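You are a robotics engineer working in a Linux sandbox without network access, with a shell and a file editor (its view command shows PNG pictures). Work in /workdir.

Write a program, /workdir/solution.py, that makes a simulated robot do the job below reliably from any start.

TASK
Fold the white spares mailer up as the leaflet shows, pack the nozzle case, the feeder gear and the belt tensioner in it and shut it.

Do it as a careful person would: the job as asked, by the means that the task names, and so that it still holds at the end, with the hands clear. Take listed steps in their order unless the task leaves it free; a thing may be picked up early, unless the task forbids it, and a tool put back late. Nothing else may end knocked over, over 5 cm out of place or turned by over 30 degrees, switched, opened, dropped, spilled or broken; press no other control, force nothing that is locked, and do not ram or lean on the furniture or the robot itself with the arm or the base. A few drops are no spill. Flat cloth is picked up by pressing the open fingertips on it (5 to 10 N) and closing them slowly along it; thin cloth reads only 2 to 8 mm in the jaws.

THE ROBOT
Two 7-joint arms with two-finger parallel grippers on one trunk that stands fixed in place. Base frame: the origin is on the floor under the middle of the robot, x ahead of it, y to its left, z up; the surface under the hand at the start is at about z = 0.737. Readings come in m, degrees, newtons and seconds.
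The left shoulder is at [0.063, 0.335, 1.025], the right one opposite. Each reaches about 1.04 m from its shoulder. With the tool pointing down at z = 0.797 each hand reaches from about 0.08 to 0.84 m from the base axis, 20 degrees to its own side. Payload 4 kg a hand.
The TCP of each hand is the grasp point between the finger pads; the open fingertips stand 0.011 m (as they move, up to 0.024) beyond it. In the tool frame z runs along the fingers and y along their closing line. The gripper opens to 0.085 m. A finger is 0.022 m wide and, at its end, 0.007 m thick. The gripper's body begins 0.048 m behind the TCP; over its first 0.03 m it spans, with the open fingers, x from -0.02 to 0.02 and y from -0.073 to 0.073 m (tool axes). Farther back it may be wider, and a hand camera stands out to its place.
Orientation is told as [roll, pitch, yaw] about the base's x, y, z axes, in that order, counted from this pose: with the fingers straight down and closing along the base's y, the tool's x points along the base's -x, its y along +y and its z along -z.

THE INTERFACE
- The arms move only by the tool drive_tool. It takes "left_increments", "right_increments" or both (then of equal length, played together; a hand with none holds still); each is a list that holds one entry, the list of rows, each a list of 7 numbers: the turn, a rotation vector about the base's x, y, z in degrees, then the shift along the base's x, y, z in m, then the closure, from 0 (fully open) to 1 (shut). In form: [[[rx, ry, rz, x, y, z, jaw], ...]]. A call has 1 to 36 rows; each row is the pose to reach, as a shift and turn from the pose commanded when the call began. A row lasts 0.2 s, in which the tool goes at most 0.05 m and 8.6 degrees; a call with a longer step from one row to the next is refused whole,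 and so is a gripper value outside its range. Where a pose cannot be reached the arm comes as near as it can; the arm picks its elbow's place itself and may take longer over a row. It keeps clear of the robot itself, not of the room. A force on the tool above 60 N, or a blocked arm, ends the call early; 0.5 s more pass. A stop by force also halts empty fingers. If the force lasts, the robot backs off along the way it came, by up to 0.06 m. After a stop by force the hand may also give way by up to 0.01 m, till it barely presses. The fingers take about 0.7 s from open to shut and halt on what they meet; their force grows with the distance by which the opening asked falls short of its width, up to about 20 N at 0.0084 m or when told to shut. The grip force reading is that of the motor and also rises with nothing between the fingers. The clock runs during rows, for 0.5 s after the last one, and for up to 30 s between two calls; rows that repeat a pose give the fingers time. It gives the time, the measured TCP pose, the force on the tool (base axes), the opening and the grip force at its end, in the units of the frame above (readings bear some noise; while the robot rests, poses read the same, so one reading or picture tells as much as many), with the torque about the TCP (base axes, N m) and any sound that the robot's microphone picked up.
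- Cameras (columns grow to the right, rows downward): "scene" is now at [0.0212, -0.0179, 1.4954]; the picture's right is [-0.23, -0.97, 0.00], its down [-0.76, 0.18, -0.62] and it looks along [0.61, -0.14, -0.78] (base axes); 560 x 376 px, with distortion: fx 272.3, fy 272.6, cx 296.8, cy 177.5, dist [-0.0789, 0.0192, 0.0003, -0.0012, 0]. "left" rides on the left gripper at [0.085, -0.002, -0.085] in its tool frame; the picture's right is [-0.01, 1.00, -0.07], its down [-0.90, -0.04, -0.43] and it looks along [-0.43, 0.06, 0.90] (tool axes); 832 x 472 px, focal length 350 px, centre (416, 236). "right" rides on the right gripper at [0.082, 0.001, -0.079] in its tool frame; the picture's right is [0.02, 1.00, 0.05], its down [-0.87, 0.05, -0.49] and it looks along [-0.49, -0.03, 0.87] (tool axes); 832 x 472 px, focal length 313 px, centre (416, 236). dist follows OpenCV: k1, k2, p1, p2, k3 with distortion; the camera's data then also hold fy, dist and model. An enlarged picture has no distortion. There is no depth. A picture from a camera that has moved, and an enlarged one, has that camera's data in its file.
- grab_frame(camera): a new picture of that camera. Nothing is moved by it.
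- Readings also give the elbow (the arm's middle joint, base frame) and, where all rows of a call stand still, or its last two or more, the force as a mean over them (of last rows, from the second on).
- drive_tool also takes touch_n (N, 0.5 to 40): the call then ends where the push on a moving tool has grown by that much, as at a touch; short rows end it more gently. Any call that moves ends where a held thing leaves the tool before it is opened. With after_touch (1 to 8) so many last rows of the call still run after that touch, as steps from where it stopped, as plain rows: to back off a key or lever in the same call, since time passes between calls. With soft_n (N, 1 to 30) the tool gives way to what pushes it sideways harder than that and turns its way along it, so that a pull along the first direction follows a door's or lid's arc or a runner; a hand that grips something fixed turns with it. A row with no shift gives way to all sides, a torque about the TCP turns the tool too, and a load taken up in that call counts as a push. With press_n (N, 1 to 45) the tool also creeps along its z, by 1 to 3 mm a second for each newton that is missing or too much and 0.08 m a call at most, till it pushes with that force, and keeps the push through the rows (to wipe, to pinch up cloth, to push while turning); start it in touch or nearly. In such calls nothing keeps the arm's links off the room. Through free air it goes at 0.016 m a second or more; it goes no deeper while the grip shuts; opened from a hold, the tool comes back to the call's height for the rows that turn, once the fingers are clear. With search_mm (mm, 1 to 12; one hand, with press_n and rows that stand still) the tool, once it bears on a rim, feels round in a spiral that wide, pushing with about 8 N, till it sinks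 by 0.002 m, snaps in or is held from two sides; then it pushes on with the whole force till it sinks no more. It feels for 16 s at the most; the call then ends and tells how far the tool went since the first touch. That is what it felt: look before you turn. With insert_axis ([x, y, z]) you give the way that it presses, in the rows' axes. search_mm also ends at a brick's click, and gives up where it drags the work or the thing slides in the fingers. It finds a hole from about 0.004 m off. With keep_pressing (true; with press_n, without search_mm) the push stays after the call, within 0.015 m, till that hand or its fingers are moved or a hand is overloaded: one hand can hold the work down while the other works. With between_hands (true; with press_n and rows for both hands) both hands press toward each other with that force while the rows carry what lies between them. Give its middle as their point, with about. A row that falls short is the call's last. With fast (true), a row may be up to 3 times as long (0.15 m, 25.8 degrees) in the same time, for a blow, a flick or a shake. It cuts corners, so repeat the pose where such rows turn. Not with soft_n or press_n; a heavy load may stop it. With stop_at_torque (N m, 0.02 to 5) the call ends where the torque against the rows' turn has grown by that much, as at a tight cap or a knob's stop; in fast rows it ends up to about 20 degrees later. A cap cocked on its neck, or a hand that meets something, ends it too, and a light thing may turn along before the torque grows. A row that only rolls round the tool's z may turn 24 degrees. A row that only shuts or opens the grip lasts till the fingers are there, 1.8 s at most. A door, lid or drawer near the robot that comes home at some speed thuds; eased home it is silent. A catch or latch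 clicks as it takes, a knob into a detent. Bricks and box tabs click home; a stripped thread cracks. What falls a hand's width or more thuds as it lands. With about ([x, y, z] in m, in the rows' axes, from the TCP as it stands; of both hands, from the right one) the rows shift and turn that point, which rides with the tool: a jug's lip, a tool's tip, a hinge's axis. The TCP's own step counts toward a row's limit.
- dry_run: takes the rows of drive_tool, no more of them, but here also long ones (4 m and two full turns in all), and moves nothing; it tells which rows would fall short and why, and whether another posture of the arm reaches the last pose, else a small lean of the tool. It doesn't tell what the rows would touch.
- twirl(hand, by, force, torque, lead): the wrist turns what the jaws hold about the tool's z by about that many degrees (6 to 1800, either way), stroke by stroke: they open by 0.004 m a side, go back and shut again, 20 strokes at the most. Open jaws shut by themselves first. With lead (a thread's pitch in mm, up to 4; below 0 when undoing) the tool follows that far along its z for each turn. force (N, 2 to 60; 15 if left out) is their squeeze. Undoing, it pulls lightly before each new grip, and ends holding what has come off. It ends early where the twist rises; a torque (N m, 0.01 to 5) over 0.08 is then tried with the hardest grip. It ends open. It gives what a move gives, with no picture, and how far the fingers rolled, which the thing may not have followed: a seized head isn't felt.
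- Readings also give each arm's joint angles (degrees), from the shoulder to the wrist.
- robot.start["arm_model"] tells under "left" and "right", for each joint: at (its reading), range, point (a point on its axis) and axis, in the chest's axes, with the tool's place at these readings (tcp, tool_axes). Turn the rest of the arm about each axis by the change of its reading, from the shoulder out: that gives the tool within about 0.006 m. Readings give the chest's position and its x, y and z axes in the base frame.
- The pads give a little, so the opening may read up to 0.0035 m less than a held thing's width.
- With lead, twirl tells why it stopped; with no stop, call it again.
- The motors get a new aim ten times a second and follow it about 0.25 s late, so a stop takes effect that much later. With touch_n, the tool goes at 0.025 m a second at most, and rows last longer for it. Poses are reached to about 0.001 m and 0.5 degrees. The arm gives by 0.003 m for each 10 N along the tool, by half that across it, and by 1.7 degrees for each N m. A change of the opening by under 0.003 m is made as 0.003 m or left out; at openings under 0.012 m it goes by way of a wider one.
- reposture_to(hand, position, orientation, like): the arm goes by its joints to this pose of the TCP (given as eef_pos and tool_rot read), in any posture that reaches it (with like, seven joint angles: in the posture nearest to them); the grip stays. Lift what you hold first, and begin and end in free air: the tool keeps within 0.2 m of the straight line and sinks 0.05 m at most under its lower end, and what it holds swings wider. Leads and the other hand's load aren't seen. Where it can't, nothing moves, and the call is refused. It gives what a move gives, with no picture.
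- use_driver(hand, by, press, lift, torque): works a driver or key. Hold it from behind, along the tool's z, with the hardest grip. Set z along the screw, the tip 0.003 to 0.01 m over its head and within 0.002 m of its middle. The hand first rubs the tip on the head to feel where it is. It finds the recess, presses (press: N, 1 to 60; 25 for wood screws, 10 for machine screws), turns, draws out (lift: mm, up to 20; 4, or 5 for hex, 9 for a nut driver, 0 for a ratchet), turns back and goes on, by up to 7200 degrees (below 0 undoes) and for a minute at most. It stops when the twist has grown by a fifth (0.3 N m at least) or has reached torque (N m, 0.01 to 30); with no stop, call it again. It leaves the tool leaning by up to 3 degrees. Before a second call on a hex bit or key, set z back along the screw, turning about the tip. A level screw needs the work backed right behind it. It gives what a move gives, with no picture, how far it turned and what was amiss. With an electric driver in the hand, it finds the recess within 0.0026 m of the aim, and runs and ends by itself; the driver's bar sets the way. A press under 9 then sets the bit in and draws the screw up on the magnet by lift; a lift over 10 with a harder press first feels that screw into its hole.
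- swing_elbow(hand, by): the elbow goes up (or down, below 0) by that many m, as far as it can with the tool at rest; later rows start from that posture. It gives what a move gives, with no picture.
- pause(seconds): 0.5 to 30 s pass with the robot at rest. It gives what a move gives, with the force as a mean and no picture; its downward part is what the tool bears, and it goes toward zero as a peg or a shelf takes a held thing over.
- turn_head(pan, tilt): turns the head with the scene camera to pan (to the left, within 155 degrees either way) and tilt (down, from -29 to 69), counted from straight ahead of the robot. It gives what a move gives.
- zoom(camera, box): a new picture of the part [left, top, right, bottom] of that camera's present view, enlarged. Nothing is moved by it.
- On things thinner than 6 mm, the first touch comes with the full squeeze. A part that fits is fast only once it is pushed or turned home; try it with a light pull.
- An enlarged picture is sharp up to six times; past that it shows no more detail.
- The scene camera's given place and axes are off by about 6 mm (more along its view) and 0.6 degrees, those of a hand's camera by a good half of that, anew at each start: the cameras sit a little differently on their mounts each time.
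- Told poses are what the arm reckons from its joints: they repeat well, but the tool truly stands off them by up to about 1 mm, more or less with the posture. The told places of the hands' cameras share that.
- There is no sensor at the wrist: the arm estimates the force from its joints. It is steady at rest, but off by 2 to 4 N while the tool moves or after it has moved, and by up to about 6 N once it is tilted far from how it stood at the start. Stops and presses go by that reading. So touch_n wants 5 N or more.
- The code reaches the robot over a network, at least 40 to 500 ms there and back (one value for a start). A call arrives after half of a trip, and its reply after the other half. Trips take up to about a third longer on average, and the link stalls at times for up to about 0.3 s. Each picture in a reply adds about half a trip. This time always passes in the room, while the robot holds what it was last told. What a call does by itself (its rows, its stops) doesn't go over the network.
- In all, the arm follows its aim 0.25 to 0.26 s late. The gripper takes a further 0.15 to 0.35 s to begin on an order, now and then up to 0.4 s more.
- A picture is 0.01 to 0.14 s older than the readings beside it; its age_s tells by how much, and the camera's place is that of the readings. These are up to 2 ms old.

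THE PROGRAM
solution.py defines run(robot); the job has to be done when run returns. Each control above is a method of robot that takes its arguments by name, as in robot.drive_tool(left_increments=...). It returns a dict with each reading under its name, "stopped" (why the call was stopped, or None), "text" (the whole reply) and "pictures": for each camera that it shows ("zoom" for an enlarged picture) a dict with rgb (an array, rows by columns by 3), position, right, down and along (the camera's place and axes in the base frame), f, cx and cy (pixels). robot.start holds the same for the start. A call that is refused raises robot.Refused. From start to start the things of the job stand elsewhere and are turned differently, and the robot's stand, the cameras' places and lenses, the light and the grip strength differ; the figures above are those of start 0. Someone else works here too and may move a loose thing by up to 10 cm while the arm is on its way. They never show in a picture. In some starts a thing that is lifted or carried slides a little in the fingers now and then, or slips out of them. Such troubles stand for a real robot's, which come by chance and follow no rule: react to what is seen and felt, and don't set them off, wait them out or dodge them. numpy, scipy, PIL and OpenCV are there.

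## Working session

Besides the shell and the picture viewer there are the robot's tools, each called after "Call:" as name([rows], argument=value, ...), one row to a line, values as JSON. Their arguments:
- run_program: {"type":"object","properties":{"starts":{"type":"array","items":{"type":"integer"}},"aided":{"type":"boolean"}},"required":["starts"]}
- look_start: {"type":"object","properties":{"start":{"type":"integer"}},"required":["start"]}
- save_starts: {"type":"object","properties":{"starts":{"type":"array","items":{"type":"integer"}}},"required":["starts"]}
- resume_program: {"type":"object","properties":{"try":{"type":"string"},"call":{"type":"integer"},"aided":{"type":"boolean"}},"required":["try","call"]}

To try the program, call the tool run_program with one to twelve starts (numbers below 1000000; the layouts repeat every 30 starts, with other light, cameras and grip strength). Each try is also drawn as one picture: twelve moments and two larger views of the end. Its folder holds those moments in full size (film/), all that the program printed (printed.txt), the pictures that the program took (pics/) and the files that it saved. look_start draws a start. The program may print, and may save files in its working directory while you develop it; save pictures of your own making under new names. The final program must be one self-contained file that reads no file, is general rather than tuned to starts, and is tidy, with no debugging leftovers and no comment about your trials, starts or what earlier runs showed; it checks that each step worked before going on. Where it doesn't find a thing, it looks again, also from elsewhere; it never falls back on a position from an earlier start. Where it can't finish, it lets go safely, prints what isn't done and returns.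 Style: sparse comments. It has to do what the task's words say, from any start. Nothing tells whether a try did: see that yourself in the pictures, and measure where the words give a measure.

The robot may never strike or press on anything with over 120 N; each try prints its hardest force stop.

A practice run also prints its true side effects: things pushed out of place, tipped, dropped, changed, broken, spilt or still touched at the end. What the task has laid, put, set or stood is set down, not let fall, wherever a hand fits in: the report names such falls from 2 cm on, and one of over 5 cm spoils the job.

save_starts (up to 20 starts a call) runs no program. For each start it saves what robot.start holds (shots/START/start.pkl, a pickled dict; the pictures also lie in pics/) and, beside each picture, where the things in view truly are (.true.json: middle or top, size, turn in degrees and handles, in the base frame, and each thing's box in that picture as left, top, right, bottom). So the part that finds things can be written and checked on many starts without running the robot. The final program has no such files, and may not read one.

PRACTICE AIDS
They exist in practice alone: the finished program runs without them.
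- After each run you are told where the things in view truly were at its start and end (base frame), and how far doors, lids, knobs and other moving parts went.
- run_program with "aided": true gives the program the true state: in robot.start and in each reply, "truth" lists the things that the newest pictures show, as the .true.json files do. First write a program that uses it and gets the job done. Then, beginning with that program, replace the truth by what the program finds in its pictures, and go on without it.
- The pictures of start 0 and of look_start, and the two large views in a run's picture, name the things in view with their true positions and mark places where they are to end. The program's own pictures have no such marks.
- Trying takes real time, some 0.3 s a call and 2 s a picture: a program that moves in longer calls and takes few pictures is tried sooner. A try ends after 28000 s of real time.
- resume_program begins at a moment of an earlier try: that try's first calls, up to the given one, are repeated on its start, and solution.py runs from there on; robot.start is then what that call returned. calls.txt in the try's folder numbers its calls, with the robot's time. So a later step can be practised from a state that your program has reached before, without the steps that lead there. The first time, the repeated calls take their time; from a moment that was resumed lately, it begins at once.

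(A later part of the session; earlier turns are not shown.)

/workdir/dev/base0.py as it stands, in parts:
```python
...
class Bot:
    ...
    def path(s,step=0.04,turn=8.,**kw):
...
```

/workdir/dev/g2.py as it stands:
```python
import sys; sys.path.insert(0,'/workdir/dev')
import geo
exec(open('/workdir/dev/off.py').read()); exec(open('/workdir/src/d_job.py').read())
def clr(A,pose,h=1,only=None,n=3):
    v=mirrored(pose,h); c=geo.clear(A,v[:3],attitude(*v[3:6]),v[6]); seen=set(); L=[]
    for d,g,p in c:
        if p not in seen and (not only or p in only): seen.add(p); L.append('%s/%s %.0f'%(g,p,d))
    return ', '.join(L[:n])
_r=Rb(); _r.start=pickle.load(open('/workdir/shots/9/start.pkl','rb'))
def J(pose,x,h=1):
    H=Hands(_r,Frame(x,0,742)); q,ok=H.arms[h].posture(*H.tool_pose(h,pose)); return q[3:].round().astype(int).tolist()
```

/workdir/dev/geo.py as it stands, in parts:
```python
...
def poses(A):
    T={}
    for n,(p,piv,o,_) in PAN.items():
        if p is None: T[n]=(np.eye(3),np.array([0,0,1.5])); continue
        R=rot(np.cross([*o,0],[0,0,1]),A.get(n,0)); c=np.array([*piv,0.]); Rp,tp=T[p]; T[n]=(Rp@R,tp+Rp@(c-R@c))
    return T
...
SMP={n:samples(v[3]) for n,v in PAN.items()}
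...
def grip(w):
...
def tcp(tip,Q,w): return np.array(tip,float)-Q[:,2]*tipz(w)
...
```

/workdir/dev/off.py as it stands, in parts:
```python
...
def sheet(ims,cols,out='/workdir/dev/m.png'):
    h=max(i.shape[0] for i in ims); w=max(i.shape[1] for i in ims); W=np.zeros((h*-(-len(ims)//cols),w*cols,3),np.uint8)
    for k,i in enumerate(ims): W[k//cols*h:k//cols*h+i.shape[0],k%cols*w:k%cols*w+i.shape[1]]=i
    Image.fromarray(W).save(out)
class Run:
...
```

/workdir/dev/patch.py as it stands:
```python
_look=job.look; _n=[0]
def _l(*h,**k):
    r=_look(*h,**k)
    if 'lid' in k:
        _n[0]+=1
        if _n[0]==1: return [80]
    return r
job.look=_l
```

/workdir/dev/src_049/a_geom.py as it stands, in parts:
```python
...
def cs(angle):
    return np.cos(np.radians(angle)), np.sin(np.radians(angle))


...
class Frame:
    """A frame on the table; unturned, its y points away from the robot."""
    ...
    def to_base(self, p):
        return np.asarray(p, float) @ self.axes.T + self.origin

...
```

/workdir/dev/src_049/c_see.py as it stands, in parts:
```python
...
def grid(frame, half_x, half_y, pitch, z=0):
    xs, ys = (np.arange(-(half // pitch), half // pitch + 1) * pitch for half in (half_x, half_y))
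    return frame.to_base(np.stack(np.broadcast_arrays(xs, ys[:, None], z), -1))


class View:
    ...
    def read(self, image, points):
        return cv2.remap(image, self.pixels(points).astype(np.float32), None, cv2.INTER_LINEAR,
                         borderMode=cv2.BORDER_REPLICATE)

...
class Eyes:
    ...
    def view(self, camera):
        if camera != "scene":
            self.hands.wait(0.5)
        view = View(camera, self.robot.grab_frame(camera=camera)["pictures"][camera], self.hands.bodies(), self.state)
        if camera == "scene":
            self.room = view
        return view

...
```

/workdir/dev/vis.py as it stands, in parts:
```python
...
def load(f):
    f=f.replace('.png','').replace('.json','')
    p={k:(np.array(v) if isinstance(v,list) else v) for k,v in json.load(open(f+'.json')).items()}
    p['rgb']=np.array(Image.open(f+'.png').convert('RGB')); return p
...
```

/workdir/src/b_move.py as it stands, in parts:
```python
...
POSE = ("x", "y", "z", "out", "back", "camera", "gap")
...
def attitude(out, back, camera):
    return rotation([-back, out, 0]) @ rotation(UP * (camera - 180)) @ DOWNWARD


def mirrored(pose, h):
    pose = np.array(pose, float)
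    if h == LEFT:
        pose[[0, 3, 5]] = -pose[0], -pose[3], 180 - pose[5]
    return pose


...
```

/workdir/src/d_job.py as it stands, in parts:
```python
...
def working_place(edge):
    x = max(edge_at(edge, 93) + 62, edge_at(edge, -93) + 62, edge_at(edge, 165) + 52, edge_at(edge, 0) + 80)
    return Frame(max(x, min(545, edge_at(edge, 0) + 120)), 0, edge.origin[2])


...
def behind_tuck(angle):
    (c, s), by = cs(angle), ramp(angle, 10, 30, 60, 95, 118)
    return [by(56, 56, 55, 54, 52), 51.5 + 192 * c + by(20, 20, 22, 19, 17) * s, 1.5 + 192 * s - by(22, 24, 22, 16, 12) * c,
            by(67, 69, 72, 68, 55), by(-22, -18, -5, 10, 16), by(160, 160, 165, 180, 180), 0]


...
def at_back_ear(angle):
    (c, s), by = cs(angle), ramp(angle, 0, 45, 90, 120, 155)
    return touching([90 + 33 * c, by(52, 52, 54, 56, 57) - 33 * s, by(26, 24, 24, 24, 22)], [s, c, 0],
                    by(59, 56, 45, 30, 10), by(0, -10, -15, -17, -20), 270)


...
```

```bash
cd /workdir && cat > dev/g3.py <<'E'
exec(open('/workdir/dev/g2.py').read())
def dist(A,p,n): 
    v=mirrored(p,1); Q=attitude(*v[3:6]); R,t=geo.poses(A)[n]; S=(geo.SMP[n]@R.T+t-geo.tcp(v[:3],Q,v[6]))@Q
    return min(((S@E[:,:3].T+E[:,3]).max(1).min()-1.5,g) for g,(P,E,_) in geo.grip(v[6]).items())
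def tab(p):
    Q=attitude(*p[3:6]); return min((P@Q.T+geo.tcp(p[:3],Q,p[6]))[:,2].min() for P,E,_ in geo.grip(p[6]).values())
def rest(p,n,w):
    A={k:0 for k in geo.PAN}; A['lid']=6; A['rlw']=w
    for b in range(70,-1,-1):
        A['bw']=b; d,g=dist(A,p,n)
        if d<0: return b,g
    return -1,''
def ev(p): return 'tuck%d wing10:%d%s wing14:%d tab%.0f'%(rest(p,'tuck',0)[0],*rest(p,'rlw',10),rest(p,'rlw',14)[0],tab(p))
E
python3 - <<'E'
exec(open('/workdir/dev/g3.py').read())
for a in(14,22,30,38,45):
    p=np.array(behind_tuck(a)); print(a,ev(p))
p0=np.array(behind_tuck(14))
for ch in({5:-20},{5:-40},{5:-55},{5:-70},{1:20},{1:20,5:-40},{0:12},{0:12,5:-40},{4:8},{3:4,2:8},{3:8,2:16},{3:8,2:16,5:-20},{3:12,2:24,5:-20}):
    p=p0.copy()
    for k,d in ch.items(): p[k]+=d
    print({POSE[k]:d for k,d in ch.items()},ev(p),J(p,600),J(p,545))
E
```

```text
14 tuck14 wing10:30link- wing14:28 tab10
22 tuck23 wing10:39link- wing14:38 tab35
30 tuck31 wing10:44link- wing14:43 tab58
38 tuck39 wing10:47link- wing14:46 tab82
45 tuck45 wing10:-1 wing14:-1 tab102
{'camera': -20} tuck16 wing10:33link- wing14:32 tab7 [33, -51, 59, 90] [55, -55, 50, 103]
{'camera': -40} tuck16 wing10:34link- wing14:32 tab5 [33, -51, 59, 70] [55, -56, 50, 83]
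{'camera': -55} tuck15 wing10:28body wing14:27 tab-2 [33, -51, 59, 55] [55, -56, 50, 69]
{'camera': -70} tuck16 wing10:25box wing14:23 tab-6 [33, -52, 59, 40] [55, -57, 50, 54]
{'y': 20} tuck12 wing10:25link- wing14:24 tab10 [20, -49, 64, 103] [48, -53, 52, 119]
{'y': 20, 'camera': -40} tuck14 wing10:-1 wing14:-1 tab5 [20, -50, 64, 63] [48, -54, 53, 79]
{'x': 12} tuck11 wing10:29link- wing14:27 tab10 [33, -50, 60, 110] [55, -54, 50, 123]
{'x': 12, 'camera': -40} tuck12 wing10:31link- wing14:30 tab5 [33, -51, 60, 70] [55, -55, 51, 83]
{'back': 8} tuck14 wing10:30link- wing14:28 tab13 [2, -47, 78, 88] [44, -48, 60, 108]
{'out': 4, 'z': 8} tuck15 wing10:31link- wing14:29 tab10 [30, -53, 62, 110] [53, -56, 53, 124]
{'out': 8, 'z': 16} tuck17 wing10:31link- wing14:29 tab10 [25, -55, 66, 110] [51, -58, 57, 124]
{'out': 8, 'z': 16, 'camera': -20} tuck18 wing10:32link- wing14:31 tab8 [25, -55, 66, 90] [51, -58, 57, 105]
{'out': 12, 'z': 24, 'camera': -20} tuck20 wing10:32link- wing14:31 tab8 [20, -57, 71, 89] [48, -60, 61, 105]
```

```bash
cd /workdir && sed -n '129,133p' runs/050_start73/trace.txt | sed 's/ L [^|]*|/ |/' | cut -c1-140; python3 - <<'E'
exec(open('/workdir/dev/g3.py').read())
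A={k:0 for k in geo.PAN}; A['fw']=90
for a in range(-15,161,16):
    p=at_back_ear(a); o='%d %s'%(a,np.round(p[:5]))
    for bw in(83,90,96):
        o+=' |'
        for w in(0,10,18):
            A.update(bw=bw,rlw=w,rbe=a); d,g=dist(A,p,'rlw'); o+=' %.0f'%d
        o+=g
    print(o,'tab%.0f'%tab(p),'rfe%.0f'%dist(A,p,'rfe')[0])
E
```

```text
t274 drive grasp:317 | -1,-1,2 y0 t0  bw=81 fw=90
  look t274 #15 ok 157/22 err 1.1,0.0,-0.2 rw=0(10) lbe=0(-6)
t283 drive fold_ears:1097 R 64,34,22 w0 F4,-0,-1 J104,50,16,107 | -3,2,2 y1 t0  bw=70 l=0 rbe=146 rw=100
t288 pause fold_ears:1098 | -3,1,2 y1 t0 
t292 drive fold_ears:1099 R 201,-0,110 w0 F0,2,-0 J94,44,59,139 | 0,-1,2 y0 t0  rw=57
-15 [117.  79.  26.  59.   0.] | 15 16 19link+ | 16 23 28foll+ | 25 28 31foll+ tab16 rfe69
1 [123.  64.  26.  59.  -0.] | 21 22 24link+ | 21 22 24link+ | 21 23 27link+ tab16 rfe74
17 [125.  55.  25.  58.  -4.] | 21 23 25link+ | 22 22 24link+ | 21 22 23link+ tab17 rfe70
33 [125.  45.  25.  57.  -7.] | 21 21 23link+ | 20 20 22link+ | 19 19 21link+ tab17 rfe64
49 [121.  35.  24.  55. -10.] | 26 22 18link+ | 18 14 15link+ | 13 13 14link+ tab16 rfe55
65 [113.  27.  24.  51. -12.] | 29 25 20body | 21 16 12link+ | 15 7 1link+ tab17 rfe46
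81 [103.  22.  24.  47. -14.] | 23 24 23body | 24 16 10body | 12 5 3body tab17 rfe39
97 [ 92.  21.  24.  42. -15.] | 17 9 10box | 7 8 9body | 8 3 -4body tab18 rfe32
113 [ 86.  21.  24.  34. -17.] | 17 10 3box | 5 -3 -6box | -6 -8 -5body tab18 rfe30
129 [ 79.  23.  23.  25. -18.] | 17 9 3box | 6 -3 -9box | -5 -13 -10box tab18 rfe26
145 [ 71.  27.  23.  16. -19.] | 15 11 6box | 4 -0 -3box | -7 -10 -13box tab18 rfe23
```

```bash
cd /workdir && python3 - <<'E'
exec(open('/workdir/dev/g3.py').read())
def cl(p):
    b=rest(p,'tuck',0)[0]; A={k:0 for k in geo.PAN}; A.update(lid=6,bw=b); return '%d %.0f%s t%.0f'%(b,*dist(A,p,'rlw'),tab(p))
for y in(243,255,265):
  for back in(-21,-14):
    print(y,back,' | '.join('%d: '%c+cl([56,y,26+(y-243)/4,67,back,c,0]) for c in(160,135,120,105,90)),J([56,y,28,67,back,120,0],600)[0],J([56,y,28,67,back,120,0],575)[0])
for out in(60,52,45):
  for back in(-21,-28):
    print('out',out,back,' | '.join('%d: '%c+cl([56,250,24,out,back,c,0]) for c in(160,135,120,105,90)),J([56,250,24,out,back,120,0],600)[0])
E
```

```text
243 -21 160: 14 -14link- t11 | 135: 16 -10link- t8 | 120: 16 -4link- t5 | 105: 15 2link- t-2 | 90: 16 3body t-5 33 45
243 -14 160: 15 -10link- t13 | 135: 16 -3link- t13 | 120: 16 2foll- t5 | 105: 15 8link- t-0 | 90: 16 9box t-2 10 31
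255 -21 160: 14 -9link- t14 | 135: 16 -1link- t11 | 120: 16 2box t8 | 105: 15 3box t1 | 90: 15 3box t-2 26 39
255 -14 160: 14 -2link- t16 | 135: 15 6link- t16 | 120: 15 8box t8 | 105: 14 10box t3 | 90: 15 9box t1 2 23
265 -21 160: 13 -2link- t16 | 135: 15 7link- t14 | 120: 15 2box t11 | 105: 14 3box t4 | 90: 15 2box t0 18 35
265 -14 160: 14 4link- t18 | 135: 15 13foll- t19 | 120: 14 9box t11 | 105: 14 11box t5 | 90: 15 10box t3 2 14
out 60 -21 160: 16 -13link- t14 | 135: 19 -7link- t13 | 120: 19 -2link- t12 | 105: 17 1box t8 | 90: 19 -1box t5 35
out 60 -28 160: 15 -17link- t14 | 135: 20 -15link- t13 | 120: 20 -10body t12 | 105: 19 -6box t6 | 90: 21 -8box t1 47
out 52 -21 160: 19 -14link- t15 | 135: 28 -11link- t14 | 120: 31 -4body t14 | 105: 29 -10box t14 | 90: 31 -10box t15 40
out 52 -28 160: 43 0vis t14 | 135: 25 -18link- t14 | 120: 34 -11link- t14 | 105: 33 -10body t13 | 90: 34 -12box t14 52
out 45 -21 160: 41 -0link- t15 | 135: 36 -9link- t15 | 120: 37 -4body t15 | 105: 37 -6box t16 | 90: 36 -7box t16 42
out 45 -28 160: 47 1vis t15 | 135: 30 -17link- t15 | 120: 38 -9link- t14 | 105: 38 -8box t15 | 90: 38 -12box t15 54
```

```bash
cd /workdir && python3 - <<'E'
exec(open('/workdir/dev/g3.py').read())
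def rest2(p):
    A={k:0 for k in geo.PAN}; A['lid']=8
    for b in range(110,-1,-1):
        A['bw']=b
        if dist(A,p,'tuck')[0]<0: return b,dist(A,p,'rlw')[0]
    return -1,0
for a in(14,22,30,38,46,54,62):
    p=np.array(behind_tuck(a)); c,s=cs(a); p[1]+=12*c; p[2]+=12*s
    print(a,J(p,600)[0],' | '.join('%d: b%d %.0f'%(cam,*rest2([*p[:5],cam,0])) for cam in(105,120,135,150,165,180)))
E
```

```text
14 27 105: b13 3 | 120: b14 2 | 135: b14 -0 | 150: b14 -6 | 165: b12 -9 | 180: b10 -12
22 29 105: b21 8 | 120: b22 7 | 135: b22 6 | 150: b21 1 | 165: b21 -5 | 180: b19 -7
30 32 105: b29 13 | 120: b29 13 | 135: b30 11 | 150: b30 6 | 165: b29 2 | 180: b28 -2
38 33 105: b37 18 | 120: b36 19 | 135: b37 18 | 150: b37 13 | 165: b37 10 | 180: b36 6
46 34 105: b45 24 | 120: b44 25 | 135: b44 25 | 150: b44 22 | 165: b44 15 | 180: b44 13
54 37 105: b52 30 | 120: b52 30 | 135: b51 28 | 150: b51 30 | 165: b52 20 | 180: b52 19
62 40 105: b58 27 | 120: b59 35 | 135: b59 34 | 150: b58 28 | 165: b58 29 | 180: b59 21
```

```bash
cd /workdir && python3 - <<'E'
exec(open('/workdir/dev/g2.py').read())
done={}
for d in sorted(glob.glob('runs/04[4-9]_start*')+glob.glob('runs/050_start*'))[::-1]:
    s=int(d.split('start')[1])%30
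    if s in done or not os.path.exists(d+'/ck00.pkl') or not os.path.exists(d+'/ck02.pkl'): continue
    ck=pickle.load(open(d+'/ck02.pkl','rb')); R=Run(d[5:]); e=Frame(*ck['edge']); W=working_place(e); t1=pickle.load(open(d+'/ck01.pkl','rb'))['t']
    n=min(n for n,v in R.views.items() if v['t']>t1 and v['camera']=='scene'); v=R.view(n,ck['state'])
    g=grid(Frame(*W.to_base([100,340,0])),240,120,2); im=v.read(v.rgb,g)[::-1].astype(np.uint8).copy()
    for y in(275,315): cv2.line(im,(95,(460-y)//2),(165,(460-y)//2),(255,0,0),1)
    cv2.putText(im,'%d x%.0f'%(s,W.origin[0]),(150,115),0,.4,(0,255,255)); done[s]=im
sheet([done[s] for s in sorted(done)],6)
E
```

```text
(no output)
```

View /workdir/dev/m.png

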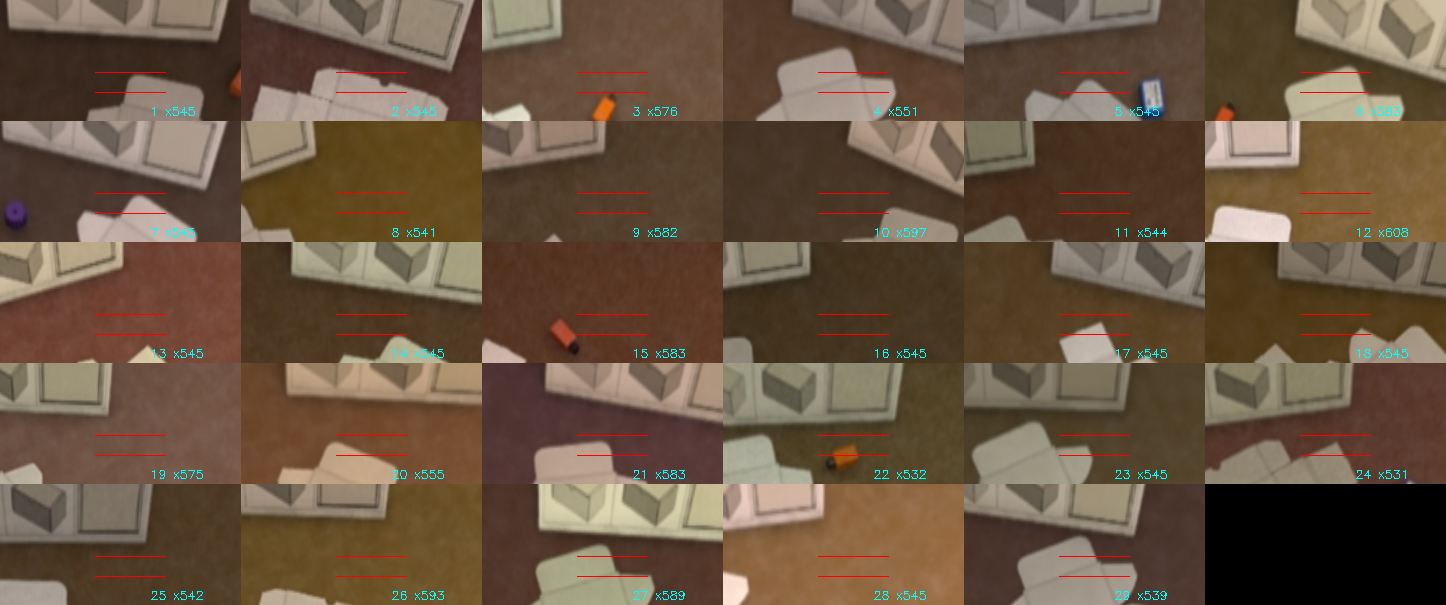

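```bash
cd /workdir && wc -l src/*.py && grep -n "^def \|^class \|    def " src/d_job.py
```

```text
  153 src/a_geom.py
  203 src/b_move.py
  283 src/c_see.py
  687 src/d_job.py
 1326 total
11:def edge_at(edge, y):
15:def overhanging_place(edge):
20:def working_place(edge):
25:def plan_drag(blank, edge):
31:    def to_spare(frame, corner):
49:def swept_points(blank, edge):
62:def under_front_wall(angle):
68:def behind_tuck(angle):
74:def behind_lid(angle, radius=80):
79:def at_front_ear(angle):
84:def at_back_ear(angle):
90:def beside(x, z, out, gap=0):
96:def under_side(angle):
101:def over_inner_wall(angle, out, gap, off=2):
106:def in_tray(x, y, z=11):
110:def round_tuck(angle, gap=0):
115:def behind_wing(angle):
120:def on_lid(angle, along, out=0):
125:def over_tuck(angle, gap):
131:def astride_lid(lid, tuck):
140:def pressing_lid(angle, back=0):
145:def above(pose):
149:def sweep(pose, start, end, step=10):
155:class Job:
156:    def __init__(self, robot):
162:    def steps(self):
178:    def look(self, *hands, **expected):
184:    def both(self, *points, step=35):
187:    def square_frame(self):
190:    def stand_back(self):
196:    def park(self, h, camera):
203:    def survey(self):
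216:    def feel_table(self):
223:    def views_of_blank(self):
232:    def find_spares(self, names):
246:    def grip_for(self, name, for_packing):
268:    def pick(self, name, for_packing):
293:    def holds_spare(self, h):
296:    def set_down(self, h, z):
302:    def in_the_way(self, place, swept):
305:    def set_aside(self, name, swept):
312:        def cost(spot):
324:    def make_room(self):
336:    def in_corner(self, h, frame, corner, z):
346:    def square_up(self):
368:    def hold(self, h, x=52):
384:    def let_go(self, camera=250):
390:    def press(self, h, *way):
396:    def fold_front(self):
413:    def get_under_lid(self):
429:    def fold_back(self):
453:    def fold_ears(self, h):
466:    def right_back_wall(self, h):
477:    def fold_side(self, h):
509:    def lies_at(self, name):
516:    def sight(self, h, name):
521:    def is_packed(self, name):
525:    def drag_clear(self, h, name):
539:    def stow(self, name, x, y):
557:    def push_aside(self, h, x, y, width, limit):
567:    def put_in(self, name, place, limit=0):
593:    def pack(self):
602:    def fold_tuck(self):
616:    def fold_wing(self, h):
632:    def steer_tuck_in(self):
640:    def shut(self):
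664:    def give_up(self):
674:def work(job):
686:def run(robot):
```

```bash
cd /workdir; cat dev/sub.py; cat dev/b.py
```

```text
def sub(f,*pairs):
    s=open('/workdir/src/'+f).read()
    for a,b in zip(pairs[::2],pairs[1::2]):
        assert s.count(a)==1,(a,s.count(a)); s=s.replace(a,b)
    open('/workdir/src/'+f,'w').write(s)
def between(f,a,b,new):
    s=open('/workdir/src/'+f).read(); i=s.index(a); j=s.index(b,i); open('/workdir/src/'+f,'w').write(s[:i]+new+s[j:])
#!/usr/bin/env python3
"""b.py [final] [truth] [last=N] [from=RUN:STEP]"""
import sys,glob,base64,pickle,re
a=dict((x.split('=')+[1])[:2] for x in sys.argv[1:])
s=''.join(open(f).read() for f in sorted(glob.glob('/workdir/src/*.py')))
if 'final' not in a:
    ck=None
    if 'from' in a:
        r,i=a['from'].split(':'); r,_,st=r.partition('_'); d=glob.glob('/workdir/runs/%03d_start%s'%(int(r),st or '*'))[0]; f=glob.glob(d+'/**/ck%02d.pkl'%int(i),recursive=True)[0]; c=pickle.load(open(f,'rb')); ck=base64.b64encode(pickle.dumps(c)).decode()
        L=open(d+'/calls.txt').read().strip().split('\n'); print(d.split('/')[-1],'t',c['t'])
        for l in L:
            m=re.search(r'(\d+\.\d+)',l)
            if m and abs(float(m.group(1))-c['t'])<2.5: print(l[:90])
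    s+=open('/workdir/dev/wrap.py').read()+'CKPT=%r\nUSE_TRUTH=%r\nLAST=%d\n'%(ck,'truth' in a,int(a.get('last',99)))
    s+='PATCH=%r\n'%(open('/workdir/dev/patch.py').read() if 'patch' in a else '')
open('/workdir/solution.py','w').write(s); compile(s,'s','exec')
```

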